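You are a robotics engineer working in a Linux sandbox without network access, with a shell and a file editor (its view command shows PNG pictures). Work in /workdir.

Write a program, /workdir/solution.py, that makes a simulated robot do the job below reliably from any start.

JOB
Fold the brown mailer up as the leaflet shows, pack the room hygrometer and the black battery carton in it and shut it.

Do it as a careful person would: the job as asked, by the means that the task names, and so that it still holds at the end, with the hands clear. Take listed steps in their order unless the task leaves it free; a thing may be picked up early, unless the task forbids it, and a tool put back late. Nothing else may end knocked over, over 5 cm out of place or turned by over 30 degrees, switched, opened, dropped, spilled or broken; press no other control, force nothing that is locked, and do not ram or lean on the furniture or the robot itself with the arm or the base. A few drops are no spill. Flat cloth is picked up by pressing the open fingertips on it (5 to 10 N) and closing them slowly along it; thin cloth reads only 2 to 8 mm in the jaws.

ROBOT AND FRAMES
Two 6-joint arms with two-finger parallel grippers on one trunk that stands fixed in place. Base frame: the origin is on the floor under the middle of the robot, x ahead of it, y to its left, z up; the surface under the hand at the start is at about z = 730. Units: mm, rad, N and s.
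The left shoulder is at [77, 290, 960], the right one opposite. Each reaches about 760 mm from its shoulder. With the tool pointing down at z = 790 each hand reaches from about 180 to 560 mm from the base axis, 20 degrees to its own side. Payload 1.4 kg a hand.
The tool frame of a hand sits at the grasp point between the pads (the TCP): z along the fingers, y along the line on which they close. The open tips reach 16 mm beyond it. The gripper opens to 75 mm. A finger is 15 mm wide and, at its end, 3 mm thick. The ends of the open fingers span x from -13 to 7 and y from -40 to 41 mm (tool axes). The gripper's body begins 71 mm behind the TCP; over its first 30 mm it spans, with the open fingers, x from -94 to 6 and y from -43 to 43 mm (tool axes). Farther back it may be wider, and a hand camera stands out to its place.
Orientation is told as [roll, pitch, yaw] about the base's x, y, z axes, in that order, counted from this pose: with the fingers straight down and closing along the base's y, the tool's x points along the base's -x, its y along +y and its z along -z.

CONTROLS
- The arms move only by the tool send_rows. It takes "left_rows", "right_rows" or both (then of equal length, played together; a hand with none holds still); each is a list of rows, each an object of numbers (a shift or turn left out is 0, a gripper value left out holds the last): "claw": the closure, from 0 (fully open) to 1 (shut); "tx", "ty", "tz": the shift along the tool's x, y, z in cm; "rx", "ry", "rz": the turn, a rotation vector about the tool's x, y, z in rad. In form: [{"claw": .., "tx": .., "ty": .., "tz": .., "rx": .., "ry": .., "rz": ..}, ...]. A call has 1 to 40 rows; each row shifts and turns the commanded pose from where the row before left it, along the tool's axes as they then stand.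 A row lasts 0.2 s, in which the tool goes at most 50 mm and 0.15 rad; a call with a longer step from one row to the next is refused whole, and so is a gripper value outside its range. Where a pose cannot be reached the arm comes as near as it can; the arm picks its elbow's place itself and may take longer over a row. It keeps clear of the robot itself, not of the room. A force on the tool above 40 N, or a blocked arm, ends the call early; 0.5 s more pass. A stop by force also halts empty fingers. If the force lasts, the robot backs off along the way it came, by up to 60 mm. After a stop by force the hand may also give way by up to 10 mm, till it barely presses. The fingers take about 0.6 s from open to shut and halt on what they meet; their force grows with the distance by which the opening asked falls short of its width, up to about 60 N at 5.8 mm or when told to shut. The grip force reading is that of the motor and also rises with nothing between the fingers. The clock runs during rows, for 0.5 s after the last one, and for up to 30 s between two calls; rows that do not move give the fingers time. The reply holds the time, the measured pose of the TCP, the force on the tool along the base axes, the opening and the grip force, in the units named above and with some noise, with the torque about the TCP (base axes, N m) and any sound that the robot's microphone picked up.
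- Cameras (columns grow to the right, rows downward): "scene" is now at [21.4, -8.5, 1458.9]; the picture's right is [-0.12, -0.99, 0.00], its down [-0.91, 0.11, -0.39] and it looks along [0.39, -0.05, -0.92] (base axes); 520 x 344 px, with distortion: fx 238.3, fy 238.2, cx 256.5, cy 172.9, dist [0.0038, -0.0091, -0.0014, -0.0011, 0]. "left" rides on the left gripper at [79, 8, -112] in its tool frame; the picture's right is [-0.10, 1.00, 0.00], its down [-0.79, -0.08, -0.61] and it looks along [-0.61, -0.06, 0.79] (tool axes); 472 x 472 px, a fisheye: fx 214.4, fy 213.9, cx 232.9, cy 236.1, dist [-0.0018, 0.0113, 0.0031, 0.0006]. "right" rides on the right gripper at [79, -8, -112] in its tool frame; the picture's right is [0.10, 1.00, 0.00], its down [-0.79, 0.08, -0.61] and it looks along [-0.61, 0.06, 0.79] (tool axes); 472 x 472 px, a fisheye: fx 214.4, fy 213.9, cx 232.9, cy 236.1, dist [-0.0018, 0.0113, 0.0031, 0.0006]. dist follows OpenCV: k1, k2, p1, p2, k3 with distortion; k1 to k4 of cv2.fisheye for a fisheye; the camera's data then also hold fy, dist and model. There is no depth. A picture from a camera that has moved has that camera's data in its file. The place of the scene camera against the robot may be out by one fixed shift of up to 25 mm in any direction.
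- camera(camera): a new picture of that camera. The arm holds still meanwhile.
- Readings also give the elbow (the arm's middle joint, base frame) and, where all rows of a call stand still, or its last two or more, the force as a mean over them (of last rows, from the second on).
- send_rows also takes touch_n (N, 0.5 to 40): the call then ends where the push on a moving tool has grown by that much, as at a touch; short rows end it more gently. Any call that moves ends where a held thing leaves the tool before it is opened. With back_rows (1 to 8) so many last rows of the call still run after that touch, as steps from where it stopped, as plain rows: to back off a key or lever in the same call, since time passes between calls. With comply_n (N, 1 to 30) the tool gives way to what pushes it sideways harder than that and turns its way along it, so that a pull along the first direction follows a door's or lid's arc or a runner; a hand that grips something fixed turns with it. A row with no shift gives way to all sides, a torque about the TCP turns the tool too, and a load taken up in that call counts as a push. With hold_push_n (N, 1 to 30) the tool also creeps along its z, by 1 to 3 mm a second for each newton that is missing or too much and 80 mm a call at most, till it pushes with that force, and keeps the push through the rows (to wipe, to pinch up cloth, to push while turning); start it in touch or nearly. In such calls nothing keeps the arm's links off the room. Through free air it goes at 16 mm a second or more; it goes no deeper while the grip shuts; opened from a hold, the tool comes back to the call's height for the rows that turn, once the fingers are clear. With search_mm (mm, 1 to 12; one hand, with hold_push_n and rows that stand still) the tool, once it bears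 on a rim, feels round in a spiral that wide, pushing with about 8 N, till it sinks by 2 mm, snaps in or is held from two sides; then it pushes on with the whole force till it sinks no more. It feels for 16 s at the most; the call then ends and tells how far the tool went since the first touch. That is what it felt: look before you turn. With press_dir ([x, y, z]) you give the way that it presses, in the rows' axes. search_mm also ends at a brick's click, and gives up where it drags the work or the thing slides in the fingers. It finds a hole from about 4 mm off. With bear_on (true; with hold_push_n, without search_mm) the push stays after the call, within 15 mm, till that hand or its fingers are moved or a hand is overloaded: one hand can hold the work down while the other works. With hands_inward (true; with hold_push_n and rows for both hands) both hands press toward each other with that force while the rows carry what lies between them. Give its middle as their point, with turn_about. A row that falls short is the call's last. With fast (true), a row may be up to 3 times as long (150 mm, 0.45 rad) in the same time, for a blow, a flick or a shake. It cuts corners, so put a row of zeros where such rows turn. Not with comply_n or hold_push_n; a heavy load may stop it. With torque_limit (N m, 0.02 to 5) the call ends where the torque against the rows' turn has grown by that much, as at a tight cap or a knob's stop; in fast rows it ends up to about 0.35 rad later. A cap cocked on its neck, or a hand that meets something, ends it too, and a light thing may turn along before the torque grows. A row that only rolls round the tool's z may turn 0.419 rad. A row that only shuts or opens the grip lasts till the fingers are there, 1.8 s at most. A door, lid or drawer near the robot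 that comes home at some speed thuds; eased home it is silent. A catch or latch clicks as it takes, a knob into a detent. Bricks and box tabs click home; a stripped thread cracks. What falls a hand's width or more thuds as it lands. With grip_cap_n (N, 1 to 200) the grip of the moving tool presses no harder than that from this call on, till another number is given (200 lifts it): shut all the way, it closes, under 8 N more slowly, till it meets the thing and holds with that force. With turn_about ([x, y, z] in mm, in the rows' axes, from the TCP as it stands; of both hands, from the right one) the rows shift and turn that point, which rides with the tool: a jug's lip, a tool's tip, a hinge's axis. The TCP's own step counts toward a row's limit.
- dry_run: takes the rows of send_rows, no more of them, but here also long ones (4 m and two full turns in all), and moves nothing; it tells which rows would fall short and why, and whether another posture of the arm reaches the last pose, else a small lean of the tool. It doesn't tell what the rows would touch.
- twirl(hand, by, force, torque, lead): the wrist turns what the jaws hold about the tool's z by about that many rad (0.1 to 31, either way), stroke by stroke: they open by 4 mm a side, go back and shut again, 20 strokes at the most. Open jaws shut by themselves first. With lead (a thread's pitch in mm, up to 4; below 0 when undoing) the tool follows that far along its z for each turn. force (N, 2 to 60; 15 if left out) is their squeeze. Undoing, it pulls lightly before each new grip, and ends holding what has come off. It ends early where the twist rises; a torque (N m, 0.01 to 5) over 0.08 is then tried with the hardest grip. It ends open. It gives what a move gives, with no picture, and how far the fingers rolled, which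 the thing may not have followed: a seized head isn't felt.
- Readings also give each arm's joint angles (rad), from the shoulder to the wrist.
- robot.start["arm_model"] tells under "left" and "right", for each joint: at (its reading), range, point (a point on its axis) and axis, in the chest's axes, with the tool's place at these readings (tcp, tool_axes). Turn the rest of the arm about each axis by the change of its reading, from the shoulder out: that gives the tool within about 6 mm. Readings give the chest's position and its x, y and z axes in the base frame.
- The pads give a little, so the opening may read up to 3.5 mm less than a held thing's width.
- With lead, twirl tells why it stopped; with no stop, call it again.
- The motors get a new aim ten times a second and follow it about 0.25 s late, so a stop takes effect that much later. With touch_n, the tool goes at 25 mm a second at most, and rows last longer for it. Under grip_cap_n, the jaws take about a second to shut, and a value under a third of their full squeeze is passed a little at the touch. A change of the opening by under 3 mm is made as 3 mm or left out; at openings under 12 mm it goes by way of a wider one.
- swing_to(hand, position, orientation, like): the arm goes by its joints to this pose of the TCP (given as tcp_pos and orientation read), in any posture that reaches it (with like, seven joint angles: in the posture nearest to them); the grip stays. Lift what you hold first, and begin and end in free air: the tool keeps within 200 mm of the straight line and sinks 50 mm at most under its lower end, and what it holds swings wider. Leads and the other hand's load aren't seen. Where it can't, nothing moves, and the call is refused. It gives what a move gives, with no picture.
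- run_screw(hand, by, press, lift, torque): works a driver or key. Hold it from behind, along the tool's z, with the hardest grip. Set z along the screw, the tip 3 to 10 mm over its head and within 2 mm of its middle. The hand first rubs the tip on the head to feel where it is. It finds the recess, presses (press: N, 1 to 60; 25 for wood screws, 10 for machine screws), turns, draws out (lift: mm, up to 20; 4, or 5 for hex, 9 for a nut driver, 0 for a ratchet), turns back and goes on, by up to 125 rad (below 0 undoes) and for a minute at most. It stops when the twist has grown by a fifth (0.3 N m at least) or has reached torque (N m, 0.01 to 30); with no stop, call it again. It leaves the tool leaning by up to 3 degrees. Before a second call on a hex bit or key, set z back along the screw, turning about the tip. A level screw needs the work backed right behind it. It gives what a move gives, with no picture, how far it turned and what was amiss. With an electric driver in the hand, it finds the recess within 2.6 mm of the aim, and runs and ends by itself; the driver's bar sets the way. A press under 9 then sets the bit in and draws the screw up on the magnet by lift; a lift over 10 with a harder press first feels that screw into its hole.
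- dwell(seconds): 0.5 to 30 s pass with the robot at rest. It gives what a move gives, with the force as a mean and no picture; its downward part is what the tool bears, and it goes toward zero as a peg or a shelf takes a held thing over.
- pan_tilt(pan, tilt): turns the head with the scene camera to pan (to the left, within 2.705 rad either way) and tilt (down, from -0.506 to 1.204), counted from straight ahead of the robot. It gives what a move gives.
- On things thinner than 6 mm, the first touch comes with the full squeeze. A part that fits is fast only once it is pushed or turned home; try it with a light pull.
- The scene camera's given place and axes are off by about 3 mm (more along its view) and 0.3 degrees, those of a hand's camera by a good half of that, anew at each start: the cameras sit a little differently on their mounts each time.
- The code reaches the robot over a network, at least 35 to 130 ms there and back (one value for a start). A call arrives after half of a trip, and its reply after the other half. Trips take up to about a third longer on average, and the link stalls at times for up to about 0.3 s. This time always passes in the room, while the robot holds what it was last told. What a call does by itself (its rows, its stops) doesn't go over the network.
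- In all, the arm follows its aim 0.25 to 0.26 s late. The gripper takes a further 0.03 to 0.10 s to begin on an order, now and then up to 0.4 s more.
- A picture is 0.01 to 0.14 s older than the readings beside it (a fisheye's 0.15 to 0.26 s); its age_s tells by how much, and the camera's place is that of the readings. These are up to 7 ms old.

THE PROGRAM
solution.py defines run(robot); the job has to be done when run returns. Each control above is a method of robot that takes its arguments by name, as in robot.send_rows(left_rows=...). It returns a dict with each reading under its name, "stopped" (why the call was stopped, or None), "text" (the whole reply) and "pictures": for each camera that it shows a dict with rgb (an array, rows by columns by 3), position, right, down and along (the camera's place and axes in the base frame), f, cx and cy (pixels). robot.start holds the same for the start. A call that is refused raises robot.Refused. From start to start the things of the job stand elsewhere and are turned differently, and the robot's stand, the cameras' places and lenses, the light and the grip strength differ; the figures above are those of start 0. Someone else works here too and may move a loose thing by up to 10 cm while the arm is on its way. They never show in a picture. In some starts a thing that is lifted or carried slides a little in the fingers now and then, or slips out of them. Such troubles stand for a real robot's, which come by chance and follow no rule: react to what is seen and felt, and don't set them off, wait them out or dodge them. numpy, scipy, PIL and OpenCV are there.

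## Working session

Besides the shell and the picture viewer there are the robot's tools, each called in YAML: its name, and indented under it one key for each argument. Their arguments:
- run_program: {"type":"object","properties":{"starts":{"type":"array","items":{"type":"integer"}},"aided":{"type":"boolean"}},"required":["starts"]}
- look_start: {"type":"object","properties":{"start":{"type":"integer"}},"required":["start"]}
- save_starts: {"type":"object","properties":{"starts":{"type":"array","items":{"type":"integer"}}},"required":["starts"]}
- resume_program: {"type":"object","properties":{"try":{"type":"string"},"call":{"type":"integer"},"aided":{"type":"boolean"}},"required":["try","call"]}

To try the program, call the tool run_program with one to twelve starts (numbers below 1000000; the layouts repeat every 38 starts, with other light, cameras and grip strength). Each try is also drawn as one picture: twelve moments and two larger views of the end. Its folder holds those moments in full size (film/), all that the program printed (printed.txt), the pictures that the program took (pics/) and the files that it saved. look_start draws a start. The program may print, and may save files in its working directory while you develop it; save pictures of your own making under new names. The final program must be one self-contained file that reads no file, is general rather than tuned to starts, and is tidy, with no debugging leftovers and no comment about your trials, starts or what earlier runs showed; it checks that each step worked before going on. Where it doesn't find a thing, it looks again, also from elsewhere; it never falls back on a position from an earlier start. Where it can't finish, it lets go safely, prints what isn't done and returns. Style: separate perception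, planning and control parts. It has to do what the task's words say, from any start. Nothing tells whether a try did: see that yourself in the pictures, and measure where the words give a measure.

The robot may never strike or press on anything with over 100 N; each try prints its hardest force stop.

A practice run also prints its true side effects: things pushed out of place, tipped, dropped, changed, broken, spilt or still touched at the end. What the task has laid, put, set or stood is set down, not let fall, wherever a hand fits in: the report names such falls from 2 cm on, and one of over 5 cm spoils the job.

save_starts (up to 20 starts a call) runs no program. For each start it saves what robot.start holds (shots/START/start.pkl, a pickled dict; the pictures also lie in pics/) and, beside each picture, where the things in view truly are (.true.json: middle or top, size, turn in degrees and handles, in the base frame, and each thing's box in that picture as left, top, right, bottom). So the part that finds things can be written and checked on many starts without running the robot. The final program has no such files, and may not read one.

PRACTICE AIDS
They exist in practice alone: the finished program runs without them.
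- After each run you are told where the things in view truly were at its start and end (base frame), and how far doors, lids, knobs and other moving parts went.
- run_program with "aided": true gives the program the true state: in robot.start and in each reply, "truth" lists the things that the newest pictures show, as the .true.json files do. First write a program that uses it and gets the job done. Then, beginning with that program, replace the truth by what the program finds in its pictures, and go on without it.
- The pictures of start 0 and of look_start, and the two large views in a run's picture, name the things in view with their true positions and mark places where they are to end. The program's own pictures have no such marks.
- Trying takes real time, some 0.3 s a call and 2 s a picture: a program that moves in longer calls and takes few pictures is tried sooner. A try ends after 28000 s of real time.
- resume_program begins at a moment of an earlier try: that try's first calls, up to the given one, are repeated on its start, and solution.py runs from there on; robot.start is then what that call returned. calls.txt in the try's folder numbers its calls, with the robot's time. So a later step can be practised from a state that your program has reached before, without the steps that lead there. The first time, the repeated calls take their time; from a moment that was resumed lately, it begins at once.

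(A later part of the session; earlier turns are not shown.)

```bash
cd /workdir; cat src/a_geometry.py
```

```text
"""Folds the brown mailer, packs the hygrometer and the battery carton in it and shuts it.

Lengths are in mm and fold angles in degrees. The box frame lies on the table under the middle of
the mailer's bottom: u to the right, v toward the lid, z up.
"""
import re
from contextlib import suppress

import cv2
import numpy as np
from scipy.ndimage import gaussian_filter1d, maximum_filter1d
from scipy.optimize import least_squares
from scipy.spatial.transform import Rotation

# ============================================================================================
# Geometry: rotations, the arms, the mailer
# ============================================================================================

rad, deg, norm = np.radians, np.degrees, np.linalg.norm


def vec(*values):
    return np.array(values, float)


def turn(rotvec):
    return cv2.Rodrigues(np.array(rotvec, float))[0]


def rotvec_of(matrix):
    return Rotation.from_matrix(matrix).as_rotvec()


def about(axis, angle):
    """The rotation by an angle in degrees."""
    return turn(np.array(axis, float) * rad(angle))


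def wrapped(angle, period=360):
    return (angle + period / 2) % period - period / 2


X, Y, UP = np.eye(3)
TABLE_Z = 730.0
SIDE = {"left": 1.0, "right": -1.0}
OTHER = {"left": "right", "right": "left"}
TOOL_DOWN = np.diag([-1.0, 1.0, -1.0])
TOOL_IN_WRIST = np.array([[0, 0, 1.0], [0, 1, 0], [-1, 0, 0]])
JOINT_LOW = vec(-2.583, -1.536, 0.42, -1.536, 0.035, -2.059)
JOINT_HIGH = vec(3.019, 2.059, 3.054, 1.536, 3.107, 2.059)
UPPER_ARM, FOREARM, FOREARM_KINK = 264.0, np.hypot(244.9, 60), np.arctan2(60, 244.9)


def shoulder(hand):
    return vec(60, 300 * SIDE[hand], 960)


def chain(hand, q):
    """TCP, tool axes, and a point and the axis of each joint."""
    s = SIDE[hand]
    r1 = turn(-s * q[0] * UP)
    r2 = r1 @ turn(q[1] * Y)
    r3 = r2 @ turn((q[2] - np.pi / 2) * Y)
    r4 = r3 @ turn(q[3] * Y)
    r5 = r4 @ turn(s * (q[4] - np.pi / 2) * UP)
    r6 = r5 @ turn(-s * q[5] * X)
    links = [shoulder(hand), 20 * r1[:, 0], UPPER_ARM * r2[:, 2], r3 @ [244.9, 0, 60], 74 * r4[:, 0], np.zeros(3)]
    points = np.cumsum(links, axis=0)
    axes = np.array([-s * UP, r1[:, 1], r1[:, 1], r1[:, 1], s * r4[:, 2], -s * r5[:, 0]])
    return points[-1] + r6 @ [166.3, 0, -44], r6 @ TOOL_IN_WRIST, points, axes


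def solve_joints(hand, p, axes):
    """The joint angles for a TCP pose, None if it is too far or too near."""
    s = SIDE[hand]
    wrist = p - 44 * axes[:, 0] - 166.3 * axes[:, 2] - shoulder(hand)
    bearing = np.arctan2(wrist[1], wrist[0])
    r1 = turn(bearing * UP)
    along, wrist = r1.T @ axes[:, 2], r1.T @ wrist
    pitch = (np.arctan2(-along[2], along[0]) + np.pi / 2) % (2 * np.pi) - np.pi / 2
    yaw = np.arcsin(np.clip(along[1], -1, 1))
    out, rise = wrist[0] - 20 - 74 * np.cos(pitch), wrist[2] + 74 * np.sin(pitch)
    span = np.hypot(out, rise)
    at_shoulder = (UPPER_ARM**2 + span**2 - FOREARM**2) / (2 * UPPER_ARM * span)
    at_elbow = (UPPER_ARM**2 + FOREARM**2 - span**2) / (2 * UPPER_ARM * FOREARM)
    if max(abs(at_shoulder), abs(at_elbow)) > 1:
        return None
    q2 = np.pi / 2 - np.arctan2(rise, out) - np.arccos(at_shoulder)
    q3 = np.pi - np.arccos(at_elbow) + FOREARM_KINK
    roll = (r1 @ turn(pitch * Y) @ turn(yaw * UP)).T @ axes @ TOOL_IN_WRIST.T
    return vec(-s * bearing, q2, q3, pitch - q2 - q3 + np.pi / 2, np.pi / 2 + s * yaw,
               -s * np.arctan2(roll[2, 1], roll[1, 1]))


def joint_margin(q, limits=(JOINT_LOW, JOINT_HIGH)):
    """How far the joints are from their limits, in rad; 200 mm of reach left in the elbow count as 1."""
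    if q is None:
        return -1.0
    bends = vec(JOINT_LOW[2], q[2]) - FOREARM_KINK
    stretched, span = np.sqrt(UPPER_ARM**2 + FOREARM**2 + 2 * UPPER_ARM * FOREARM * np.cos(bends))
    return min((q - limits[0]).min(), (limits[1] - q).min(), (stretched - span) / 200)


def read_pose(reply, hand):
    axes = Rotation.from_euler("xyz", reply[hand + "_orientation"]).as_matrix() @ TOOL_DOWN
    return vec(*reply[hand + "_tcp_pos"]), axes


def tool(yaw=0.0, lean_u=0.0, lean_v=0.0):
    """Tool axes in the box frame. At yaw 0 the camera is in front and the jaws close along u;
    the leans are the degrees by which the fingers point toward +u and +v."""
    return turn(rad(vec(lean_v, -lean_u, 0))) @ about(UP, yaw) @ np.array([[0, -1, 0], [-1, 0, 0], [0, 0, -1.0]])


CARD = 2.8
HALF_LENGTH, HALF_WIDTH, WALL, LID = 108.3, 66.5, 63.0, 129.6
EAR_U, WING_U = 104.9, 97.1


def die_line():
    """name -> (parent, outline on the flat blank). An outline runs anticlockwise and its panel
    hangs on the line from its last point to its first. F, B: front and back wall; L: lid; T: tuck
    flap; after l or r: fe, be: ears; o, t, i: outer wall, wall top, inner wall; w: lid wing."""
    panels = {
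        "base": (None, [(-108.3, -66.5), (108.3, -66.5), (108.3, 66.5), (-108.3, 66.5)]),
        "F": ("base", [(-104.9, -66.5), (-104.9, -129.6), (-11, -129.6), (0, -119), (11, -129.6),
                       (104.9, -129.6), (104.9, -66.5)]),
        "B": ("base", [(104.9, 66.5), (104.9, 129.4), (-104.9, 129.4), (-104.9, 66.5)]),
        "L": ("B", [(97.1, 129.4), (97.1, 259), (-97.1, 259), (-97.1, 129.4)]),
        "T": ("L", [(93, 259), (93, 294), (87, 309), (72, 315), (-72, 315), (-87, 309), (-93, 294), (-93, 259)]),
    }
    ear = [(104.9, 70), (165, 70), (168, 72), (168, 111), (143, 125), (104.9, 127.5)]
    right = {
        "be": ("B", ear),
        "fe": ("F", [(u, -v) for u, v in ear[::-1]]),
        "o": ("base", [(108.3, -67.8), (171.3, -67.8), (171.3, 67.8), (108.3, 67.8)]),
        "t": ("o", [(171.3, -64), (178.1, -64), (178.1, 64), (171.3, 64)]),
        "i": ("t", [(178.1, -64), (240, -62), (240, 62), (178.1, 64)]),
        "w": ("L", [(97.1, 131.5), (112, 136), (126, 146), (138, 160), (147, 177), (152, 195), (152, 233),
                    (97.1, 252)]),
    }
    for side, sign in (("r", 1), ("l", -1)):
        for name, (parent, outline) in right.items():
            mirrored = [(sign * u, v) for u, v in outline][::sign]
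            panels[side + name] = (parent if parent in panels else side + parent, mirrored)
    return panels


PANELS = die_line()
NAMES = list(PANELS)
INDEX = {name: i for i, name in enumerate(NAMES)}
FOLDS = NAMES[1:]


def panel_frames(folds):
    """Rotation and shift of each panel from the flat blank's middle plane into the box frame."""
    turns, shifts = [np.eye(3)], [UP * CARD / 2]
    for name in FOLDS:
        parent, outline = PANELS[name]
        a, b, k = vec(*outline[-1], 0), vec(*outline[0], 0), INDEX[parent]
        fold = about((b - a) / norm(b - a), folds.get(name, 0.0))
        turns.append(turns[k] @ fold)
        shifts.append(shifts[k] + turns[k] @ (a - fold @ a))
    return np.array(turns), np.array(shifts)


def on_panel(name, folds, u, v, off=0.0):
    """Where a point of the flat blank lies once folded; off is toward the inside of the box."""
    turns, shifts = panel_frames(folds)
    return turns[INDEX[name]] @ vec(u, v, off) + shifts[INDEX[name]]
```

```bash
cd /workdir; cat src/b_fit.py
```

```text
from a_geometry import *

# ============================================================================================
# Perception: cameras, fitting the folded blank to a picture, the belief
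# ============================================================================================


class Camera:
    def __init__(self, picture):
        self.position = vec(*picture["position"])
        u, _, vt = np.linalg.svd(np.c_[picture["right"], picture["down"], picture["along"]])
        self.axes = u @ vt
        self.focal, self.centre = vec(picture["f"], picture["fy"]), vec(picture["cx"], picture["cy"])
        self.dist, self.fisheye = vec(*picture["dist"]), picture["model"] == "fisheye"

    def project(self, points):
        local, k = (points - self.position) @ self.axes, self.dist
        if self.fisheye:
            r = np.hypot(local[..., 0], local[..., 1]) + 1e-9
            t = np.arctan2(r, local[..., 2])
            gain = t * np.polyval([*k[::-1], 1], t * t) / r
            return local[..., :2] * gain[..., None] * self.focal + self.centre
        x, y = (local[..., i] / np.maximum(local[..., 2], 1e-3) for i in (0, 1))
        r2 = np.minimum(x * x + y * y, 4)
        gain = np.polyval([k[4], k[1], k[0], 1], r2)
        return np.stack([x * gain + 2 * k[2] * x * y + k[3] * (r2 + 2 * x * x),
                         y * gain + 2 * k[3] * x * y + k[2] * (r2 + 2 * y * y)], -1) * self.focal + self.centre


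def sample(image, pixels):
    maps = [pixels[..., k].reshape(len(pixels), -1).astype(np.float32) for k in (0, 1)]
    return cv2.remap(image, *maps, cv2.INTER_LINEAR).reshape(pixels.shape[:-1] + image.shape[2:])


def grid(origin, row_step, column_step, rows, columns):
    return origin + np.arange(rows)[:, None, None] * row_step + np.arange(columns)[:, None] * column_step


def mount_offset(picture, tcp, axes):
    """How far a hand camera sits off its stated place (tool axes), told by the open fingertips."""
    camera, grey, cell = Camera(picture), picture["rgb"].astype(np.float32).mean(2), 0.25
    ends, faces = [], []
    for side in (-1, 1):
        patch = sample(grey, camera.project(grid(tcp + axes @ vec(18, 27 * side, 16), -cell * axes[:, 0],
                                                 cell * side * axes[:, 1], 90, 90)))
        dark, light = np.percentile(patch, 4), np.median(patch[:, :12])
        finger = patch < (dark + light) / 2
        if light < 2 * dark or finger[:8].any() or finger[:, :8].any() or not finger[-1].any():
            return None
        top = finger.any(1).argmax()
        ends.append(18 - cell * top)
        faces.append(side * (27 + cell * finger[top + 8:top + 24].argmax(1).mean()))
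    eye = axes.T @ (camera.position - tcp)
    seen = vec(np.mean(ends), np.mean(faces), 16)
    offset = vec(TIP_SEEN_X, 0, 16) - eye - (seen - eye) * TIP_SEEN_GAP / (faces[1] - faces[0])
    return offset if norm(offset) < 9 else None


TIP_SEEN_X, TIP_SEEN_GAP = 6.0, 76.0


class View:
    """A picture made ready for edge search. The camera's pose is corrected about the pivot."""

    def __init__(self, picture, pivot=None, offset=0.0):
        self.camera, self.rgb = Camera(picture), picture["rgb"]
        self.position, self.axes = self.camera.position + offset, self.camera.axes
        self.pivot = self.position if pivot is None else pivot
        rgb = self.rgb.astype(np.float32)
        grey, soft = rgb[..., :2].mean(2), cv2.GaussianBlur(rgb, (0, 0), 1)
        self.shade = np.log(grey + 2)
        warmth, level = np.log((soft[..., 0] + 4) / (soft[..., 2] + 4)), np.percentile(grey[grey > 15], 75)
        brown = np.percentile(warmth[grey > 0.7 * level], 75)
        usable = (soft[..., 0] > 0.27 * level) & (warmth > brown - np.where(soft[..., 0] > 0.5 * level, 0.22, 0.1))
        self.usable = cv2.erode(usable.astype(np.uint8), np.ones((3, 3), np.uint8)).astype(np.float32)

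    def placed(self, x):
        """The camera in the box frame. x: the box's x, y and yaw, the camera's shift and turn."""
        box, error = turn(x[2] * UP), turn(x[6:9])
        self.camera.axes = box.T @ error @ self.axes
        self.camera.position = box.T @ (self.pivot + error @ (self.position - self.pivot) + x[3:6]
                                        - vec(x[0], x[1], TABLE_Z))
        return self.camera


CUT, CREASE, DOUBLE_CREASE = range(3)


def strokes_of_blank(length=22):
    """Short pieces of the outline and the creases: panel, kind, middle, half chord, outward normal."""
    strokes = []

    def add(panel, kind, a, b, trim):
        a, b = vec(*a, 0), vec(*b, 0)
        way, size = (b - a) / norm(b - a), norm(b - a) - 2 * trim
        count = max(1, round(size / length)) if size > 11 else 0
        for k in range(count):
            strokes.append((INDEX[panel], kind, a + way * (trim + size * (k + 0.5) / count),
                            way * size / count / 2, np.cross(way, UP)))

    hinges = [(vec(*PANELS[name][1][-1], 0), vec(*PANELS[name][1][0], 0)) for name in FOLDS]
    for name in FOLDS:
        outline = PANELS[name][1]
        if name[1:] == "t":
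            add(name, DOUBLE_CREASE, *(vec(*outline[k]) * vec(1.02, 1) for k in (-1, 0)), 4)
        elif name[1:] != "i":
            add(name, CREASE, outline[-1], outline[0], 4)
        for a, b in zip(outline, outline[1:]):
            middle = (vec(*a, 0) + vec(*b, 0)) / 2
            if not any(norm(middle - p) + norm(middle - q) < norm(p - q) + 1e-6 for p, q in hinges):
                add(name, CUT, a, b, 1.5)
    return [np.array(column) for column in zip(*strokes)]


STROKE_PANEL, STROKE_KIND, STROKE_MIDDLE, STROKE_HALF, STROKE_OUT = strokes_of_blank()
MASK_ORIGIN = vec(260, 170)
PANEL_MASKS = np.array([cv2.fillPoly(np.zeros((520, 520), np.uint8),
                                     [np.int32(np.round((outline + MASK_ORIGIN) * 16))], 1, shift=4)
                        for _, outline in PANELS.values()], bool)
PIXEL_STEP, UNSEEN, GOOD_FIT = 0.5, 0.25, 0.33


def panel_hits(turns, shifts, eye, points):
    """For each panel and point: how far past the point the ray from the eye meets it, or nan."""
    eyes, distance = np.einsum("kji,kj->ki", turns, eye - shifts), norm(points - eye, axis=1)
    rays = np.einsum("kji,nj->kni", turns, (points - eye) / distance[:, None])
    run = -eyes[:, 2:] / np.where(np.abs(rays[..., 2]) < 1e-6, 1e-6, rays[..., 2])
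    cell = np.clip(np.round(eyes[:, None, :2] + run[..., None] * rays[..., :2] + MASK_ORIGIN), 0, 519).astype(int)
    met = PANEL_MASKS[np.arange(len(turns))[:, None], cell[..., 1], cell[..., 0]] & (run > 0)
    return np.where(met, run - distance, np.nan)


def dot(a, b):
    return (a * b).sum(-1)


def unit(a):
    return a / (norm(a, axis=-1, keepdims=True) + 1e-9)


class Evidence:
    """The strokes that a camera should see and, for each offset across a stroke in the picture,
    how much the picture looks like that stroke there (0 to 1, UNSEEN where it is covered)."""

    def __init__(self, view, x, folds, reach):
        camera = view.placed(x)
        turns, shifts = panel_frames(folds)

        def folded(flat):
            return np.einsum("nij,nj->ni", turns[STROKE_PANEL], flat)

        half, normal = folded(STROKE_HALF), turns[STROKE_PANEL, :, 2]
        ray = unit(folded(STROKE_MIDDLE) + shifts[STROKE_PANEL] - camera.position)
        across = unit(np.cross(ray, half))
        across *= np.sign(dot(across, folded(STROKE_OUT)) + 1e-9)[:, None]
        facing, cut = -dot(ray, normal), STROKE_KIND == CUT
        bent = np.array([folds.get(name, 0.0) for name in NAMES])[STROKE_PANEL] > 25
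        flat = STROKE_MIDDLE + np.sign(np.where(cut, dot(across, normal), facing))[:, None] * UP * CARD / 2
        middle = folded(flat) + shifts[STROKE_PANEL]

        probes = np.r_[middle - 0.8 * half, middle + 0.8 * half, middle + 4 * across]
        hits = panel_hits(turns, shifts, camera.position, probes).reshape(len(turns), 3, -1)
        hits[STROKE_PANEL, :, np.arange(len(middle))] = np.nan
        hidden = (hits[:, :2] < -np.where(cut, 2.5, 5)).any((0, 1))
        on_table = cut & np.isnan(hits[:, 2]).all(0)

        pixels = camera.project(middle[:, None] + half[:, None] * np.linspace(-0.9, 0.9, 7)[:, None])
        chord = pixels[:, -1] - pixels[:, 0]
        normals = unit(chord[:, ::-1] * vec(-1, 1))
        scale = dot(camera.project(middle + across) - pixels[:, 3], normals)
        normals *= np.sign(scale)[:, None]
        inside = ((pixels > 2) & (pixels < vec(*view.shade.shape[::-1]) - 3)).all((1, 2))
        plain = cut | (np.abs(facing) > 0.25) & ~(bent & ((facing < 0) | (STROKE_KIND == DOUBLE_CREASE)))
        k = np.flatnonzero(~hidden & inside & plain & (norm(chord, axis=1) > 3))

        pad = 16
        offsets = np.arange(-reach / PIXEL_STEP - pad, reach / PIXEL_STEP + pad + 0.1) * PIXEL_STEP
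        likeness, clear = np.zeros((0, len(offsets))), np.zeros((0, len(offsets)), bool)
        if len(k):
            at = pixels[k, None] + normals[k, None, None] * offsets[:, None, None]
            width = np.abs(scale * facing)[k] * np.where(STROKE_KIND[k] == DOUBLE_CREASE, 8, 3.5)
            likeness = self.rate(sample(view.shade, at).mean(2), width, on_table[k], (~cut & ~bent)[k])
            clear = ~maximum_filter1d(sample(view.usable, at).min(2) < 0.5, 9, axis=1)
        keep = clear[:, pad:-pad].mean(1) > 0.3
        self.likeness = np.where(clear, likeness, UNSEEN)[keep, pad:-pad]
        k = k[keep]
        self.strokes, self.flat, self.normals = k, flat[k], normals[k]
        self.weights = np.sqrt(np.minimum(norm(chord[k], axis=1) / 14, 1))

    @staticmethod
    def rate(profiles, width, on_table, flat_crease):
        """Card on the table is a step to lighter, a flat crease a dark band, the rest any edge."""
        def neighbours(blur, apart):
            smooth, n = gaussian_filter1d(profiles, blur / PIXEL_STEP, axis=1), int(apart / PIXEL_STEP)
            return np.roll(smooth, n, 1), smooth, np.roll(smooth, -n, 1)

        before, _, after = neighbours(0.6, 1.5)
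        step = after - before
        before, here, after = neighbours(0.6, 2)
        line = np.minimum(before, after) - here
        band = np.zeros_like(profiles)
        for size, apart in enumerate((2, 3, 5, 8)):
            before, here, after = neighbours(0.35 * apart, apart)
            rows = np.digitize(width, (2.4, 3.9, 6.3)) == size
            band[rows] = ((before + after) / 2 - here - 0.3 * np.abs(before - after))[rows]
        return np.select([on_table[:, None], flat_crease[:, None]],
                         [np.tanh(np.maximum(step, -0.3 * step) / 0.16), np.tanh(np.maximum(band, 0) / 0.05)],
                         0.8 * np.tanh(np.maximum(np.abs(step), 1.5 * line) / 0.12))

    def pixels(self, view, x, folds):
        turns, shifts = panel_frames(folds)
        panel = STROKE_PANEL[self.strokes]
        return view.placed(x).project(np.einsum("nij,nj->ni", turns[panel], self.flat) + shifts[panel])

    def at(self, offsets, likeness=None):
        likeness = self.likeness if likeness is None else likeness
        last = likeness.shape[1] - 1
        columns = np.clip(np.round(offsets / PIXEL_STEP + last / 2), 0, last).astype(int)
        return likeness[np.arange(len(likeness)), columns]


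def folds_of(x):
    return dict(zip(FOLDS, x[9:]))


class Fit:
    """The most likely box pose (3), camera error (6) and fold angles for a picture and a prior."""

    def __init__(self, view, mean, covariance):
        root, rng = np.linalg.cholesky(covariance), np.random.default_rng(0)
        z = np.zeros(len(mean))
        self.x, self.covariance, self.quality, self.cost = mean, covariance, 0.0, 0.0
        self.panels, self.found, self.weights = np.zeros(0, int), np.zeros(0), np.zeros(0)
        evidence = Evidence(view, mean, folds_of(mean), 8)
        if len(evidence.strokes) < 6:
            return
        doubt = np.percentile(norm(self.slopes(view, evidence, mean, root), axis=1), 90)
        for reach in [r for r in (32, 16) if 3.5 * doubt > r * 0.6] + [8, 4]:
            x = mean + root @ z
            evidence = Evidence(view, x, folds_of(x), reach)
            if len(evidence.strokes) < 6:
                return
            slopes = self.slopes(view, evidence, x, root)
            step, information = self.refine(evidence, slopes, z, self.search(evidence, slopes, z, reach, rng))
            z = z + step
        found = evidence.at(slopes @ step)
        seen = found != UNSEEN
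        self.panels, self.found, self.weights = STROKE_PANEL[evidence.strokes[seen]], found[seen], evidence.weights[seen]
        self.x, self.covariance = mean + root @ z, root @ np.linalg.inv(information) @ root.T
        self.quality, self.cost = self.support(*NAMES), z @ z / 2

    def support(self, *names):
        """How well the picture shows these panels' edges where the fit has them."""
        rows = np.isin(self.panels, [INDEX[name] for name in names])
        return float(self.found[rows] @ self.weights[rows] / (self.weights[rows].sum() + 1))

    def score(self):
        return 3 * (self.found - 0.4) @ self.weights - self.cost

    @staticmethod
    def slopes(view, evidence, x, root):
        """Pixels across each stroke for a standard deviation of each of the prior's components."""
        here = evidence.pixels(view, x, folds_of(x))
        moved = [evidence.pixels(view, x + 0.02 * e, folds_of(x + 0.02 * e)) for e in root.T]
        return dot(np.array(moved) - here, evidence.normals).T / 0.02

    @staticmethod
    def search(evidence, slopes, z, reach, rng):
        """Cross-entropy search on ever less blurred evidence."""
        size, step = len(z), np.zeros(len(z))
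        spread = np.linalg.inv(np.eye(size) + slopes.T @ slopes * 48 / len(slopes) / reach**2)
        for _ in range(16):
            blur = max(0.35 * np.sqrt(np.median(dot(slopes @ spread, slopes))), 0.3) / PIXEL_STEP
            likeness = gaussian_filter1d(maximum_filter1d(evidence.likeness, 2 * int(blur) + 1, axis=1), 0.7 * blur, axis=1)
            likeness[:, [0, -1]] = UNSEEN / 2
            tries = step + rng.standard_normal((1200, size)) @ np.linalg.cholesky(spread + 1e-9 * np.eye(size)).T
            scores = 3 * evidence.at(tries @ slopes.T, likeness) @ evidence.weights - dot(z + tries, z + tries) / 2
            best = tries[np.argsort(-scores)[:100]]
            spread = 0.3 * spread + 0.7 * (best - step).T @ (best - step) / len(best)
            step = best.mean(0)
        return step

    @staticmethod
    def refine(evidence, slopes, z, step):
        """Weighted least squares toward the nearest peak of each stroke's evidence."""
        likeness = np.where(evidence.likeness == UNSEEN, 0, evidence.likeness)
        offsets = (np.arange(likeness.shape[1]) - likeness.shape[1] // 2) * PIXEL_STEP
        for width in (1.5, 1.2, 1, 1):
            pull = likeness**3 * np.exp(-0.5 * ((offsets - (slopes @ step)[:, None]) / width) ** 2) + 1e-9
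            weights = evidence.weights * np.minimum(4 * pull.max(1), 1)
            information = np.eye(len(z)) + slopes.T @ (slopes * weights[:, None])
            step = np.linalg.solve(information, slopes.T @ (weights * (pull @ offsets) / pull.sum(1)) - z)
        return step, information


class Belief:
    """A Kalman filter over the box's pose, its folds and the errors of the arms and the scene camera.
    An arm's error is six joint offsets, a shift in base axes and a shift in tool axes."""

    BOX, FOLD = np.arange(3), np.arange(3, 3 + len(FOLDS))
    ERROR = {"left": FOLD[-1] + 1 + np.arange(12), "right": FOLD[-1] + 13 + np.arange(12),
             "scene": FOLD[-1] + 25 + np.arange(6)}

    def __init__(self):
        arm = [*rad([1.2, 1.5, 1.5, 3.5, 2.5, 2.5]), 14, 14, 14, 1.5, 1.5, 1.5]
        self.covariance = np.diag(np.square([1, 1, 0.01, *[0.2] * len(FOLDS), *arm, *arm, 12, 12, 12, *rad([0.3] * 3)]))
        self.mean = np.zeros(len(self.covariance))
        self.residue = {hand: np.zeros(6) for hand in SIDE}
        self.mount = dict.fromkeys(SIDE)
        for hand, side in SIDE.items():
            tip_error = np.zeros((3, len(self.mean)))
            q = solve_joints(hand, vec(340, 200 * side, 880), TOOL_DOWN)
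            tip_error[:, self.ERROR[hand]] = self.error_basis(hand, q)[:3]
            shared = self.covariance @ tip_error.T
            self.covariance -= shared @ np.linalg.solve(tip_error @ shared + 40 * np.eye(3), shared.T)

    @staticmethod
    def error_basis(hand, q):
        p, axes, points, joints = chain(hand, q)
        return np.block([[np.cross(joints, p - points).T, np.eye(3), axes], [joints.T, np.zeros((3, 6))]])

    def arm_error(self, hand, q):
        return self.error_basis(hand, q) @ self.mean[self.ERROR[hand]] + self.residue[hand]

    def true_pose(self, hand, q):
        (p, axes), error = chain(hand, q)[:2], self.arm_error(hand, q)
        return p + error[:3], turn(error[3:]) @ axes

    def limits(self, hand):
        """The joints' ranges as the motors read them: a joint that is read wrongly meets its stop early."""
        offsets = 1.4 * self.mean[self.ERROR[hand]][:6]
        return JOINT_LOW - np.minimum(offsets, 0), JOINT_HIGH - np.maximum(offsets, 0)

    def joints_for(self, hand, p, axes, near):
        q = near
        for _ in range(3):
            error = self.arm_error(hand, q)
            q = solve_joints(hand, p - error[:3], turn(-error[3:]) @ axes)
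            if q is None:
                break
        return q

    @property
    def origin(self):
        return vec(self.mean[0], self.mean[1], TABLE_Z)

    @property
    def axes(self):
        return turn(self.mean[2] * UP)

    @property
    def place(self):
        return vec(self.mean[0], self.mean[1], wrapped(deg(self.mean[2]) + 90) - 90)

    @property
    def folds(self):
        return dict(zip(FOLDS, self.mean[self.FOLD]))

    def forget(self, index, value, doubt):
        self.covariance[index, :] = self.covariance[:, index] = 0
        self.mean[index], self.covariance[index, index] = value, np.square(doubt)

    def expect(self, doubt, **folds):
        for name, angle in folds.items():
            self.forget(self.FOLD[FOLDS.index(name)], angle, doubt)

    def move_to(self, place, shift, spin):
        """The box has been moved to this place, give or take so many mm and degrees."""
        self.mean[self.BOX] = place[0], place[1], rad(place[2])
        self.disturb(shift, spin)

    def disturb(self, shift, spin):
        """The box may have moved by about so many mm and degrees."""
        self.covariance[self.BOX, self.BOX] += np.square([shift, shift, rad(spin)])

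    def prior(self, name, q, noise):
        """The fit's parameters as a linear map of the state, and their covariance."""
        rows = np.zeros((9 + len(FOLDS), len(self.mean)))
        rows[np.arange(3), self.BOX] = rows[9 + np.arange(len(FOLDS)), self.FOLD] = 1
        rows[3:9, self.ERROR[name]] = np.eye(6) if name == "scene" else self.error_basis(name, q)
        own = np.square([0.2, 0.2, 0.001, *[1.2 * noise] * 3, *[rad(0.5) * noise] * 3, *[0.3] * len(FOLDS)])
        return rows, rows @ self.covariance @ rows.T + np.diag(own)

    def update(self, name, view, q, noise, guesses, places):
        """Takes in the best fit to a view over these guesses, and returns it if it is good enough."""
        rows, covariance = self.prior(name, q, noise)
        fits = []
        for place in places:
            for guess in guesses:
                mean = self.mean.copy()
                mean[self.BOX] = place[0], place[1], rad(place[2])
                mean[[self.FOLD[FOLDS.index(fold)] for fold in guess]] = list(guess.values())
                fits.append((Fit(view, rows @ mean, covariance), mean))
        fit, mean = max(fits, key=lambda pair: pair[0].score())
        if fit.quality < GOOD_FIT:
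            return None
        gain = self.covariance @ rows.T @ np.linalg.inv(covariance)
        self.mean = mean + gain @ (fit.x - rows @ mean)
        self.covariance = self.covariance + gain @ (fit.covariance - covariance) @ gain.T
        if name in SIDE:
            self.residue[name] = (fit.x - rows @ self.mean)[3:9]
        return fit
```

```bash
cd /workdir; cat src/c_find.py src/d_plan.py
```

```text
from b_fit import *

# ============================================================================================
# Perception: finding the blank, the items and the free table in a view from above
# ============================================================================================


WHOLE_TABLE = (100, -640, 2), 4, (190, 330)


class TopView:
    """A picture laid onto a level plane above the table, rows along x and columns along y. Its layers
    are the warmth, the greenness and the lightness of each cell, counted from the table's."""

    def __init__(self, camera, rgb, corner, cell, shape):
        self.corner, self.cell, self.eye = vec(*corner), cell, camera.position
        pixels = camera.project(grid(self.corner, cell * X, cell * Y, *shape))
        logs = np.log(sample(cv2.GaussianBlur(rgb.astype(np.float32), (0, 0), 0.6), pixels) + 4)
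        red, green, blue = logs.transpose(2, 0, 1)
        layers = np.dstack([red - blue, green - (red + blue) / 2, logs.mean(2)])
        lit = layers[layers[..., 2] >= np.percentile(layers[..., 2], 50)]
        self.layers = layers - np.median(lit[lit[:, 0] >= np.percentile(lit[:, 0], 40)], axis=0)

    def place(self, row, column):
        return self.corner[:2] + self.cell * vec(row, column)

    def cells(self, points):
        return (points - self.corner[:2]) / self.cell

    def bare(self):
        """Cells that have the colour of wood or card."""
        warmth, green, light = cv2.GaussianBlur(self.layers, (0, 0), 0.7).transpose(2, 0, 1)
        return (np.abs(warmth - 0.08) < 0.28) & (np.abs(green) < 0.12) & (light > -0.9)


def paint(image, outline, colour, cell):
    """Fills an outline, given in mm from the image's middle."""
    corners = np.round((np.array(outline)[:, ::-1] / cell + len(image) // 2) * 16).astype(np.int32)
    return cv2.fillPoly(image, [corners], colour, cv2.LINE_AA, 4)


def flat_turn(angle):
    return about(UP, angle)[:2, :2]


def blank_guesses(top, count=4):
    """Likely poses (x, y, yaw) of the flat blank: it is darker than the table, its creases more so."""
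    bare = cv2.erode(top.bare().astype(np.float32), np.ones((3, 3)))
    light = top.layers[..., 2]
    local = cv2.GaussianBlur(light * bare, (0, 0), 10 / top.cell) / (cv2.GaussianBlur(bare, (0, 0), 10 / top.cell) + 1e-3)
    detail, size, found = np.tanh((light - local) / 0.04) * bare, 2 * int(350 / top.cell) + 1, []
    for yaw in range(-180, 180, 3):
        drawing = np.zeros((size, size), np.uint8)
        for _, outline in PANELS.values():
            paint(drawing, np.array(outline) @ flat_turn(yaw).T, 200, top.cell)
        for name in FOLDS:
            outline = PANELS[name][1]
            paint(drawing, np.array([outline[0], outline[-1]]) @ flat_turn(yaw).T, 255, top.cell)
        shade = -drawing.astype(np.float32)
        kernel = cv2.GaussianBlur(shade, (0, 0), 2.5 / top.cell) - cv2.GaussianBlur(shade, (0, 0), 10 / top.cell)
        match = cv2.filter2D(detail, -1, kernel, borderType=cv2.BORDER_CONSTANT)
        found.append((match.max(), *top.place(*np.unravel_index(match.argmax(), match.shape)), yaw))
    guesses = []
    for _, x, y, yaw in sorted(found, reverse=True):
        if all(np.hypot(x - a, y - b) > 30 or abs(wrapped(yaw - c)) > 10 for a, b, c in guesses):
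            guesses.append((x, y, yaw))
    return guesses[:count]


class Item:
    """A thing to pack: its size, its colour and the printed patch on its face, as top view layers."""

    WEIGHTS = np.float32([1, 2.5, 0.35])

    def __init__(self, name, size, colour, patch, patch_colour):
        self.name, self.size, self.colour, self.patch, self.patch_colour = name, size, colour, patch, patch_colour

    def drawing(self, yaw, skew, cell):
        """The item from above; skew is how far its foot seems to lie from its top."""
        def corners(half, low, high):
            return np.array([(-half, low), (half, low), (half, high), (-half, high)]) @ flat_turn(yaw).T

        def cover(outline):
            return paint(np.zeros((size, size), np.uint8), outline, 255, cell)[..., None] / np.float32(255)

        size, (width, length, _) = 2 * int(62 / cell) + 1, self.size
        face = corners(width / 2 - cell / 2, cell / 2 - length / 2, length / 2 - cell / 2)
        whole = cv2.convexHull(np.float32([*face, *(face + skew)]))[:, 0]
        image = cover(whole) * np.float32(self.colour)
        image += cover(corners(*self.patch)) * (np.float32(self.patch_colour) - np.float32(self.colour))
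        return cv2.GaussianBlur(image * self.WEIGHTS, (0, 0), 2 / cell)

    def shows_print(self, top, spot):
        """Whether the patch's hue differs from the rest of the face as it should."""
        def hue(along):
            points = np.array([(a, b) for a in range(-16, 17, 4) for b in along]) @ flat_turn(spot[2]).T + spot[:2]
            return np.median(sample(np.float32(top.layers[..., :2]), top.cells(points)[None, :, ::-1])[0], axis=0)

        _, low, high = self.patch
        wanted = (vec(*self.patch_colour) - self.colour)[:2]
        return (hue(range(low + 3, high - 2, 3)) - hue(range(3 - self.size[1] // 2, low - 2, 3))) @ wanted > 0.2 * wanted @ wanted

    def find(self, top, yaws):
        """The best match (x, y, yaw) in a top view at the height of the item's face, or None."""
        middle = top.place(*(vec(*top.layers.shape[:2]) / 2))
        skew = (top.eye[:2] - middle) * self.size[2] / top.eye[2]
        image = np.clip(top.layers, (-0.5, -0.2, -1), (0.7, 0.2, 0.4)).astype(np.float32) * self.WEIGHTS
        size = len(self.drawing(0, skew, top.cell))
        window = cv2.getStructuringElement(cv2.MORPH_ELLIPSE, (size, size)).astype(np.float32)
        window /= window.sum()
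        variance = (cv2.filter2D(image**2, -1, window) - cv2.filter2D(image, -1, window) ** 2).sum(2)
        matches = []
        for yaw in yaws:
            drawing = self.drawing(yaw, skew, top.cell)
            drawing -= (drawing * window[..., None]).sum((0, 1))
            kernel = drawing * window[..., None] / np.sqrt((drawing**2 * window[..., None]).sum())
            match = sum(cv2.filter2D(image[..., k], -1, kernel[..., k]) for k in range(3)) / np.sqrt(variance + 0.004)
            matches.append((match.max(), *top.place(*np.unravel_index(match.argmax(), match.shape)), yaw))
        spots = [vec(*spot) for score, *spot in sorted(matches, reverse=True) if score > 0.45]
        return next((spot for spot in spots if self.shows_print(top, spot)), None)


HYGROMETER = Item("room hygrometer", (54, 78, 20), (-0.42, -0.07, 0.2), (21, -12, 33), (-0.42, 0.06, -0.1))
CARTON = Item("black battery carton", (52, 60, 17), (-0.45, -0.08, -0.8), (25, 13, 29), (0.6, 0.04, -0.25))


class Table:
    """The table's front edge, and how far each spot lies from anything that stands on the table."""

    def __init__(self, top, outline):
        self.top = top
        bare = cv2.morphologyEx(top.bare().astype(np.uint8), cv2.MORPH_CLOSE, np.ones((2, 2)))
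        labels = cv2.connectedComponents(cv2.morphologyEx(bare, cv2.MORPH_OPEN, np.ones((3, 3))))[1]
        free = labels == 1 + np.bincount(labels.ravel(), minlength=2)[1:].argmax()
        middle = free[:, free.shape[1] // 3:-free.shape[1] // 3]
        first = int((middle.mean(1) > 0.5).argmax())
        self.edge = min(top.place(first, 0)[0], outline[:, 0].min() + 15)
        free[:first + 4] = True
        inside, outside = (cv2.distanceTransform(np.uint8(mask), cv2.DIST_L2, 5) for mask in (free, ~free))
        self.distance = top.cell * (inside - outside)

    def room(self, points):
        cells = np.clip(np.round(self.top.cells(points)).astype(int), 0, np.array(self.distance.shape) - 1)
        return self.distance[cells[..., 0], cells[..., 1]]
from c_find import *

# ============================================================================================
# Planning: hand poses in the box frame, and where on the table the box should lie
# ============================================================================================

OPEN = 75.0
UPRIGHT = 88.0
EAR_LEVER = rad(60)
TIP = vec(1, 0, 16)
NO_FORCE = np.zeros(3)
TRUNK_X, TRUNK_Z = 144.0, (781.0, 859.0)
HAND_BALLS = np.array([(21, 10, 22, 9), (-97, 14, -23, 11), (-102, -47, -80, 12), (-101, 37, -85, 8),
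                       (-55, -57, -89, 8), (-4, -57, -74, 11), (13, 50, -52, 7), (109, 37, -104, 2),
                       (107, 3, -132, 15), (-58, -50, -170, 12), (-60, 63, -163, 18), (-120, 28, -192, 18),
                       (-44, 0, -166, 30), (-44, 0, -201, 36)], float)


class Key:
    """A keyframe: the tool's point `tip` at p with these axes, pushing with `force`, the jaws at `gap`.
    What is left out stays. The way there is straight, or by the joints with swing."""

    def __init__(self, p=None, axes=None, force=None, gap=None, tip=None, rows=None, pace=20, swing=False):
        self.p, self.axes, self.force, self.gap, self.tip = p, axes, force, gap, tip
        self.rows, self.pace, self.swing = rows, pace, swing


def hover(p, axes, tip=TIP):
    """A pose in free air with the jaws open."""
    return Key(p, axes, NO_FORCE, OPEN, tip, swing=True)


def at(hand, u, v, z):
    """A point on this hand's side of the box."""
    return vec(-SIDE[hand] * u, v, z)


def sided(hand, yaw, out=0.0, lean_v=0.0):
    """Like tool, mirrored for the left hand; out leans the hand away from the middle of the box."""
    return tool(-SIDE[hand] * yaw, SIDE[hand] * out, lean_v)


def finger(axes, gap, toward, x=5):
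    """The end of the finger that lies toward a direction, as a point of the tool."""
    return vec(x, np.sign(axes[:, 1] @ toward) * gap / 2, 16)


def turned(p, axes, pivot, rotation, force=None):
    return Key(pivot + rotation @ (p - pivot), rotation @ axes, force)


def push_on(name, folds, angle, u, v):
    """The point behind a panel at this fold angle where a fingertip pushes it, and the push's way."""
    folds = {**folds, name: angle}
    return on_panel(name, folds, u, v, -4.5), panel_frames(folds)[0][INDEX[name]][:, 2]


def front_point(u, height, angle, off=0.0):
    return on_panel("F", {"F": angle}, u, -HALF_WIDTH - height, off)


def pinch_axes(hand, lean):
    """The jaws across the front wall's free edge, leaning toward the lid."""
    return about(-X, lean) @ sided(hand, 90, 15)


def front_grip(hand, v=-HALF_WIDTH, z=28):
    return Key(at(hand, 72, v, z), sided(hand, 90, 28), tip=TIP)


def front_press_key(hand, v, lean, gap, force=NO_FORCE, back=0):
    """The jaws across the front wall, with the inner fingertip on the bottom at v."""
    axes = pinch_axes(hand, lean)
    return Key(at(hand, 70, v, CARD) + back * about(-X, lean) @ UP, axes, force, gap, finger(axes, gap + 6, Y, 6), rows=3)


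def front_ear_key(hand, folds, angle, force=0.0, height=22):
    p, way = push_on(hand[0] + "fe", folds, angle, *at(hand, EAR_U + 45, -HALF_WIDTH - height, 0)[:2])
    return Key(p, sided(hand, np.interp(angle, (0, 180), (-55, 90)), 22), force * way, tip=TIP)


def back_ear_key(hand, folds, angle, force=0.0):
    p, way = push_on(hand[0] + "be", folds, angle, *at(hand, EAR_U + 40, HALF_WIDTH + 25, 0)[:2])
    return Key(p, sided(hand, 0, np.interp(angle, (90, 170), (48, 25))), force * way, tip=TIP)


def back_ear_grip(hand, folds, lean):
    p = on_panel(hand[0] + "be", folds, *at(hand, EAR_U + 42, HALF_WIDTH + 24, 0)[:2])
    return Key(p, sided(hand, 0, -3, lean), tip=vec(-2, 0, 6))


def side_view(hand):
    """A pose from which the hand's camera looks along the front and the back wall."""
    return hover(at(hand, 160, -20, 120), sided(hand, 90, 28))


def wall_grip(hand, v=-8.0, z=14.0):
    return Key(at(hand, 104.5, v, z), sided(hand, 0, 0, 21), tip=TIP)


def rolled_folds(hand, angle):
    """The three creases of a side wall when its inner wall has turned by this angle."""
    outer, top = np.interp(angle, (0, 50, 104), (0, 36, 90)), np.interp(angle, (0, 50, 104, 195, 270), (0, 7, 7, 95, 90))
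    return {hand[0] + "o": outer, hand[0] + "t": top, hand[0] + "i": angle - outer - top}


def roll_key(hand, angle):
    """The inner finger rolls the side wall over the ears; in the end the outer finger backs it."""
    folds, name = rolled_folds(hand, angle), hand[0] + "i"
    p, way = on_panel(name, folds, *at(hand, 226, -8, 0)[:2], -1.4), panel_frames(folds)[0][INDEX[name]][:, 2]
    gap, out = np.interp(angle, (50, 110), (0, 64)), 45
    if angle >= 170:
        span = at(hand, 110, -8, 18) - p
        gap, out = min(OPEN, norm(span)), deg(np.arctan2(-span[2], abs(span[0]))) * np.interp(angle, (235, 265), (1, 0))
    force = np.interp(angle, (0, 100, 125, 180, 240), (1, 2, 4, 5, 0))
    return Key(p, sided(hand, 0, out, 21), force * way, gap, vec(0, -SIDE[hand] * gap / 2, 16), rows=3)


def set_down_key(hand, out, z, length=70):
    """The hand over the place in the box for an item of this length."""
    return Key(at(hand, 76 - length / 2, -7, z), sided(hand, 90, out, 6), tip=TIP)


def lid_grip(hand, folds):
    return Key(on_panel("L", folds, *at(hand, 72, 241, 0)[:2]), sided(hand, 90, 45), tip=TIP)


def wing_key(hand, folds, angle, force=0.0):
    p, way = push_on(hand[0] + "w", folds, angle, *at(hand, WING_U + 42, 214, 0)[:2])
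    axes = sided(hand, np.interp(angle, (0, 60, 170), (70, 60, 0)), np.interp(angle, (0, 90, 170), (45, 40, 15)),
                 np.interp(angle, (60, 160), (0, 48)))
    return Key(p, axes, force * way, tip=TIP)


def wing_grip(hand, folds):
    """The jaws on the low rim of a folded wing, where they are clear of the tuck flap."""
    name = hand[0] + "w"
    return Key(on_panel(name, {**folds, name: 90}, *at(hand, WING_U + 32, 172, 0)[:2]), sided(hand, 0, 0, 70), tip=TIP)


def wing_hover(hand, folds, aside=0):
    key = wing_grip(hand, folds)
    return hover(key.p - 44 * key.axes[:, 2] + at(hand, aside, 0, 12), key.axes)


def tuck_point(lid, tuck, u, out, off=-CARD / 2):
    """A point on the tuck flap, so far out from its crease; the lid's angle counts from upright."""
    return on_panel("T", {"B": 90, "L": lid, "T": tuck}, u, HALF_WIDTH + WALL + LID + out, off)


def crease_key(hand, lid, tuck, gap=0.0):
    """The tuck flap in the jaws, turned about its crease."""
    p = tuck_point(lid, tuck, -60 * SIDE[hand], 30, 0)
    return Key(p, about(X, lid + tuck) @ sided(hand, 90, 48), gap=gap, tip=vec(5, 0, 16))


def wedge_key(hand, lid, tuck, lean, slack=0.0, force=0.0):
    """One fingertip on the tuck flap; the other is `slack` behind the lid."""
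    upright, p = sided(hand, 90, np.interp(lid, (20, 70), (45, 25))), tuck_point(lid, tuck, 0, 40)
    across, behind = about(X, lean) @ Y, about(X, lid) @ Y
    gap = min(OPEN, (tuck_point(lid, 0, 0, 0) - p) @ behind / (across @ behind) + slack)
    return Key(p, about(X, lean) @ upright, -force * UP, gap, finger(upright, gap, -Y), rows=2)


def outline_points(names, step=15):
    """Points along the outlines of these panels as they lie flat."""
    outlines = [np.array(PANELS[name][1], float) for name in names]
    return np.concatenate([np.linspace(a, b, int(norm(b - a) / step) + 2)
                           for outline in outlines for a, b in zip(outline, np.roll(outline, 1, 0))])


def placed(points, place):
    return points @ flat_turn(place[2]).T + place[:2]


BLANK = outline_points(NAMES)
SIDE_WALLS = outline_points(["base", "lo", "li", "ro", "ri"])
BOX_AND_WINGS = np.r_[outline_points(["base"]), [(-152, HALF_WIDTH), (152, HALF_WIDTH)]]


def hand_balls(hand, tcp, axes):
    return tcp + HAND_BALLS[:, :3] @ (axes * vec(1, SIDE[hand], 1)).T, HAND_BALLS[:, 3]


def ease(belief, place, hand, key):
    """How far a pose is from the arm's limits and from the trunk, in mm, with the box at this place."""
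    box = about(UP, place[2])
    axes = box @ key.axes
    tcp = vec(*place[:2], TABLE_Z) + box @ key.p - axes @ key.tip
    q = solve_joints(hand, tcp, axes)
    q = None if q is None else belief.joints_for(hand, tcp, axes, q)
    if q is None:
        return -100.0
    centres, radii = hand_balls(hand, *chain(hand, q)[:2])
    ahead, past = centres[:, 0] - TRUNK_X, np.maximum(centres[:, 2] - TRUNK_Z[1], TRUNK_Z[0] - centres[:, 2])
    trunk = np.hypot(np.maximum(ahead, 0), np.maximum(past, 0)) + np.minimum(np.maximum(ahead, past), 0) - radii
    return min(200 * joint_margin(q, belief.limits(hand)), trunk.min())


class Needs:
    """What a step asks of the box's place: poses within easy reach, room around the footprint,
    and the table under the points that are pressed on."""

    def __init__(self, poses, footprint, pressed, room=20.0, skew=45):
        self.poses, self.footprint, self.pressed, self.room = poses, footprint, np.array(pressed, float), room
        self.yaws = range(-90 - skew, -89 + skew, 5)

    def table_cost(self, table, place, least_room=-np.inf):
        room = max(table.room(placed(self.footprint, place)).min(), least_room)
        overhang = table.edge + 12 - placed(self.pressed, place)[:, 0].min()
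        return 12 * max(0, 1 - room / self.room) + 1.5 * max(0, 4 - room) + 2 * max(0, overhang)

    def reach_cost(self, belief, place):
        least = min(ease(belief, place, hand, key) for hand, key in self.poses)
        return 0.6 * max(0, 30 - least) + 3 * max(0, 10 - least)

    def cost_here(self, table, belief):
        """The flat blank fits where it lies already, however tightly."""
        least_room = 12 if self.footprint is BLANK else -np.inf
        return self.table_cost(table, belief.place, least_room) + self.reach_cost(belief, belief.place)

    def best_place(self, table, belief):
        """The cost and the place (x, y, yaw) of the best choice; near and square places are preferred."""
        here, choices = belief.place, []
        for place in (vec(x, y, yaw) for x in range(280, 450, 10) for y in range(-140, 141, 20) for yaw in self.yaws):
            effort = 0.02 * norm(place[:2] - here[:2]) + 0.04 * abs(wrapped(place[2] - here[2])) + 0.1 * abs(place[2] + 90)
            choices.append((effort + self.table_cost(table, place), place))
        best = np.inf, here
        for cost, place in sorted(choices, key=lambda choice: choice[0]):
            if cost >= best[0]:
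                break
            best = min(best, (cost + self.reach_cost(belief, place), place), key=lambda choice: choice[0])
        return best


def stroke_toward(table, here, goal, most):
    """How far one drag takes the blank: it turns by so many degrees at most, along the clearest way."""
    spin = wrapped(goal[2] - here[2])
    share = min(1, most / max(abs(spin), 1))
    end = here + share * vec(*(goal - here)[:2], spin)

    def cost(shift):
        rooms = [table.room(placed(BLANK, here + t * (end + shift - here))).min() for t in (0.25, 0.5, 0.75, 1)]
        return 0.05 * norm(shift) + sum(max(0, 15 - room) for room in rooms)

    shifts = [vec(x, y, 0) for x in range(-60, 61, 20) for y in range(-80, 81, 20)]
    return end if share == 1 else end + min(shifts, key=cost)


class Nook:
    """A corner in the flat blank's rim: a fingertip's spot on the table, the way in, and the degrees
    by which a push may stray from that way."""

    def __init__(self, u, v, way, stray):
        self.spot, self.way, self.stray = vec(u, v, 0), unit(vec(*way, 0)), stray

    def miss(self, other):
        return max(0, deg(np.arccos(self.way @ unit(other.spot - self.spot))) - self.stray + 10)


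NOOKS = [Nook(0, -128, (0, 1), 45)] + [nook for s in (-1, 1) for nook in (
    Nook(174 * s, -70, (-s, 1), 45), Nook(174 * s, 70, (-s, -1), 45), Nook(128 * s, 137, (-s, -0.35), 70),
    Nook(101 * s, 258, (-s, -0.7), 35))]


def drag_grips(belief, table, end):
    """For each hand a nook and its axes, so that the two can take the blank between them to the end place.
    Fingers that point away from the robot would dig in as they go."""
    places = belief.place, end
    square = about(UP, -90 - places[0][2] - wrapped(end[2] - places[0][2]) / 2)

    def option(hand, nook):
        spots, choices = np.array([placed(nook.spot[:2] - 10 * nook.way[:2], place) for place in places]), []
        for lean in (-10, -2, 6, 14):
            axes = square @ sided(hand, 45, 4, lean)
            least = min(ease(belief, place, hand, Key(nook.spot + z * UP, axes, tip=TIP)) for place in places for z in (0, 70))
            merit = min(least, table.room(spots).min(), spots[:, 0].min() - table.edge, 30) - 0.5 * (lean + 10)
            choices.append((merit, nook, axes, spots))
        return max(choices, key=lambda choice: choice[0])

    def merit(left, right):
        apart = (left[3] - right[3])[:, 1].min() - 190
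        return min(left[0], right[0], apart / 2) - 0.5 * max(left[1].miss(right[1]), right[1].miss(left[1]))

    nooks = [nook for nook in NOOKS if nook.spot[1] > 0 or belief.folds["F"] < 5]
    lefts, rights = ([option(hand, nook) for nook in nooks] for hand in SIDE)
    pair = max(((left, right) for left in lefts for right in rights if left[1] is not right[1]), key=lambda pair: merit(*pair))
    return merit(*pair), {hand: choice[1:3] for hand, choice in zip(SIDE, pair)}


def next_drag(belief, table, goal):
    """The grips and the end place of the next drag toward a goal: a long one if the hands are at ease in it."""
    ends = [stroke_toward(table, belief.place, goal, most) for most in (45, 30, 15)]
    choices = [(*drag_grips(belief, table, end), end) for end in ends]
    return max(choices, key=lambda choice: min(choice[0], 12))[1:]


def slide_keys(belief, place, p, axes, push=NO_FORCE, friction=0.0):
    """Takes a hand along with the box to a place, keeping up its push and overcoming its friction."""
    shift, spin = belief.axes.T @ vec(*(place - belief.place)[:2], 0), wrapped(place[2] - belief.place[2])
    shares = np.linspace(0, 1, int(max(norm(shift) / 10, abs(spin) / 3)) + 2)
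    turns = [about(UP, spin * share) for share in shares]
    path = [rotation @ p + shift * share for rotation, share in zip(turns, shares)]
    return [Key(b, rotation @ axes, rotation @ push + friction * unit(b - a), rows=1)
            for rotation, a, b in zip(turns[1:], path, path[1:])]


BASE_CORNERS = [(u, v) for u in (-HALF_LENGTH, HALF_LENGTH) for v in (-HALF_WIDTH, HALF_WIDTH)]
EARS_IN = dict(lfe=90, rfe=90, lbe=90, rbe=90)


def pinch_needs(hand):
    start, end = pinch_axes(hand, -4), pinch_axes(hand, 40)
    poses = [Key(at(hand, 70, -144, 10), start, tip=finger(start, OPEN, -Y)),
             Key(front_point(70 * -SIDE[hand], 51, 133), end, tip=TIP), front_grip(hand, -76, 60),
             front_press_key(hand, -26, 42, 56)]
    return Needs([(hand, key) for key in poses], BLANK, [at(hand, 70, -144, 0)[:2]])


def ear_needs(hand):
    poses = [(OTHER[hand], front_grip(OTHER[hand], -76, 60)), (hand, front_ear_key(hand, {"F": 90}, -20)),
             (hand, back_ear_key(hand, {}, 25)), (hand, back_ear_key(hand, {}, 168))]
    return Needs(poses, BLANK, BASE_CORNERS)


def raise_needs():
    poses = []
    for hand in SIDE:
        grip = back_ear_grip(hand, EARS_IN, 4)
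        raised = turned(grip.p, grip.axes, HALF_WIDTH * Y, about(X, 42))
        poses += [(hand, grip), (hand, Key(raised.p, raised.axes, tip=grip.tip))]
    return Needs(poses, BLANK, BASE_CORNERS)


def roll_needs():
    poses = [(hand, key) for hand in SIDE for key in (wall_grip(hand), *(roll_key(hand, a) for a in (20, 120, 200)))]
    return Needs(poses, np.r_[SIDE_WALLS, [(-90, 220), (90, 220)]], BASE_CORNERS, skew=10)


def shut_needs():
    folds = {"B": 90}
    poses = [(hand, key) for hand in SIDE for key in (
        wall_grip(hand), set_down_key(hand, 10, 100), lid_grip(hand, folds), wing_key(hand, folds, -25), wing_key(hand, folds, 170))]
    poses += [("left", wing_hover("left", folds)), ("right", crease_key("right", 2, 76)),
              ("right", wedge_key("right", 0, 30, 0, OPEN)), ("right", wedge_key("right", 75, 120, 49))]
    return Needs(poses, BOX_AND_WINGS, BASE_CORNERS, room=80.0, skew=10)


def grasp_axes(hand, yaw, out):
    return about(UP, yaw + 90 * SIDE[hand]) @ sided(hand, 90, out)


def grasp_choice(belief, hand, item, spot):
    """For an item at spot (u, v, yaw): the tool's turn against it, its outward lean and the width gripped."""
    choices = []
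    for spin in (0, 90, 180, 270):
        width = item.size[spin % 180 // 90]
        for out in (10, 0, 20, 30) if width < OPEN - 12 else ():
            axes = grasp_axes(hand, spot[2] + spin, out)
            keys = [Key(vec(*spot[:2], z), axes, tip=TIP) for z in (0, 70)]
            least = min(ease(belief, belief.place, hand, key) for key in keys)
            centres, radii = hand_balls(hand, keys[0].p - axes @ TIP, axes)
            room = (norm(centres[:, None, :2] - BOX_AND_WINGS[-2:], axis=2) - radii[:, None]).min()
            choices.append((min(least, 40) + min(room, 25) - 0.4 * abs(out - 10) - 0.8 * width, spin, out, width))
    return max(choices)[1:]


def lies_inside(item, spot):
    """Whether an item at spot (u, v, yaw) lies in the box, clear of where the wings and the tuck flap go."""
    corners = placed(np.array([(a, b) for a in (-0.5, 0.5) for b in (-0.5, 0.5)]) * item.size[:2], spot)
    return bool((np.abs(corners - vec(0, 6)) < vec(92, 64)).all())
```

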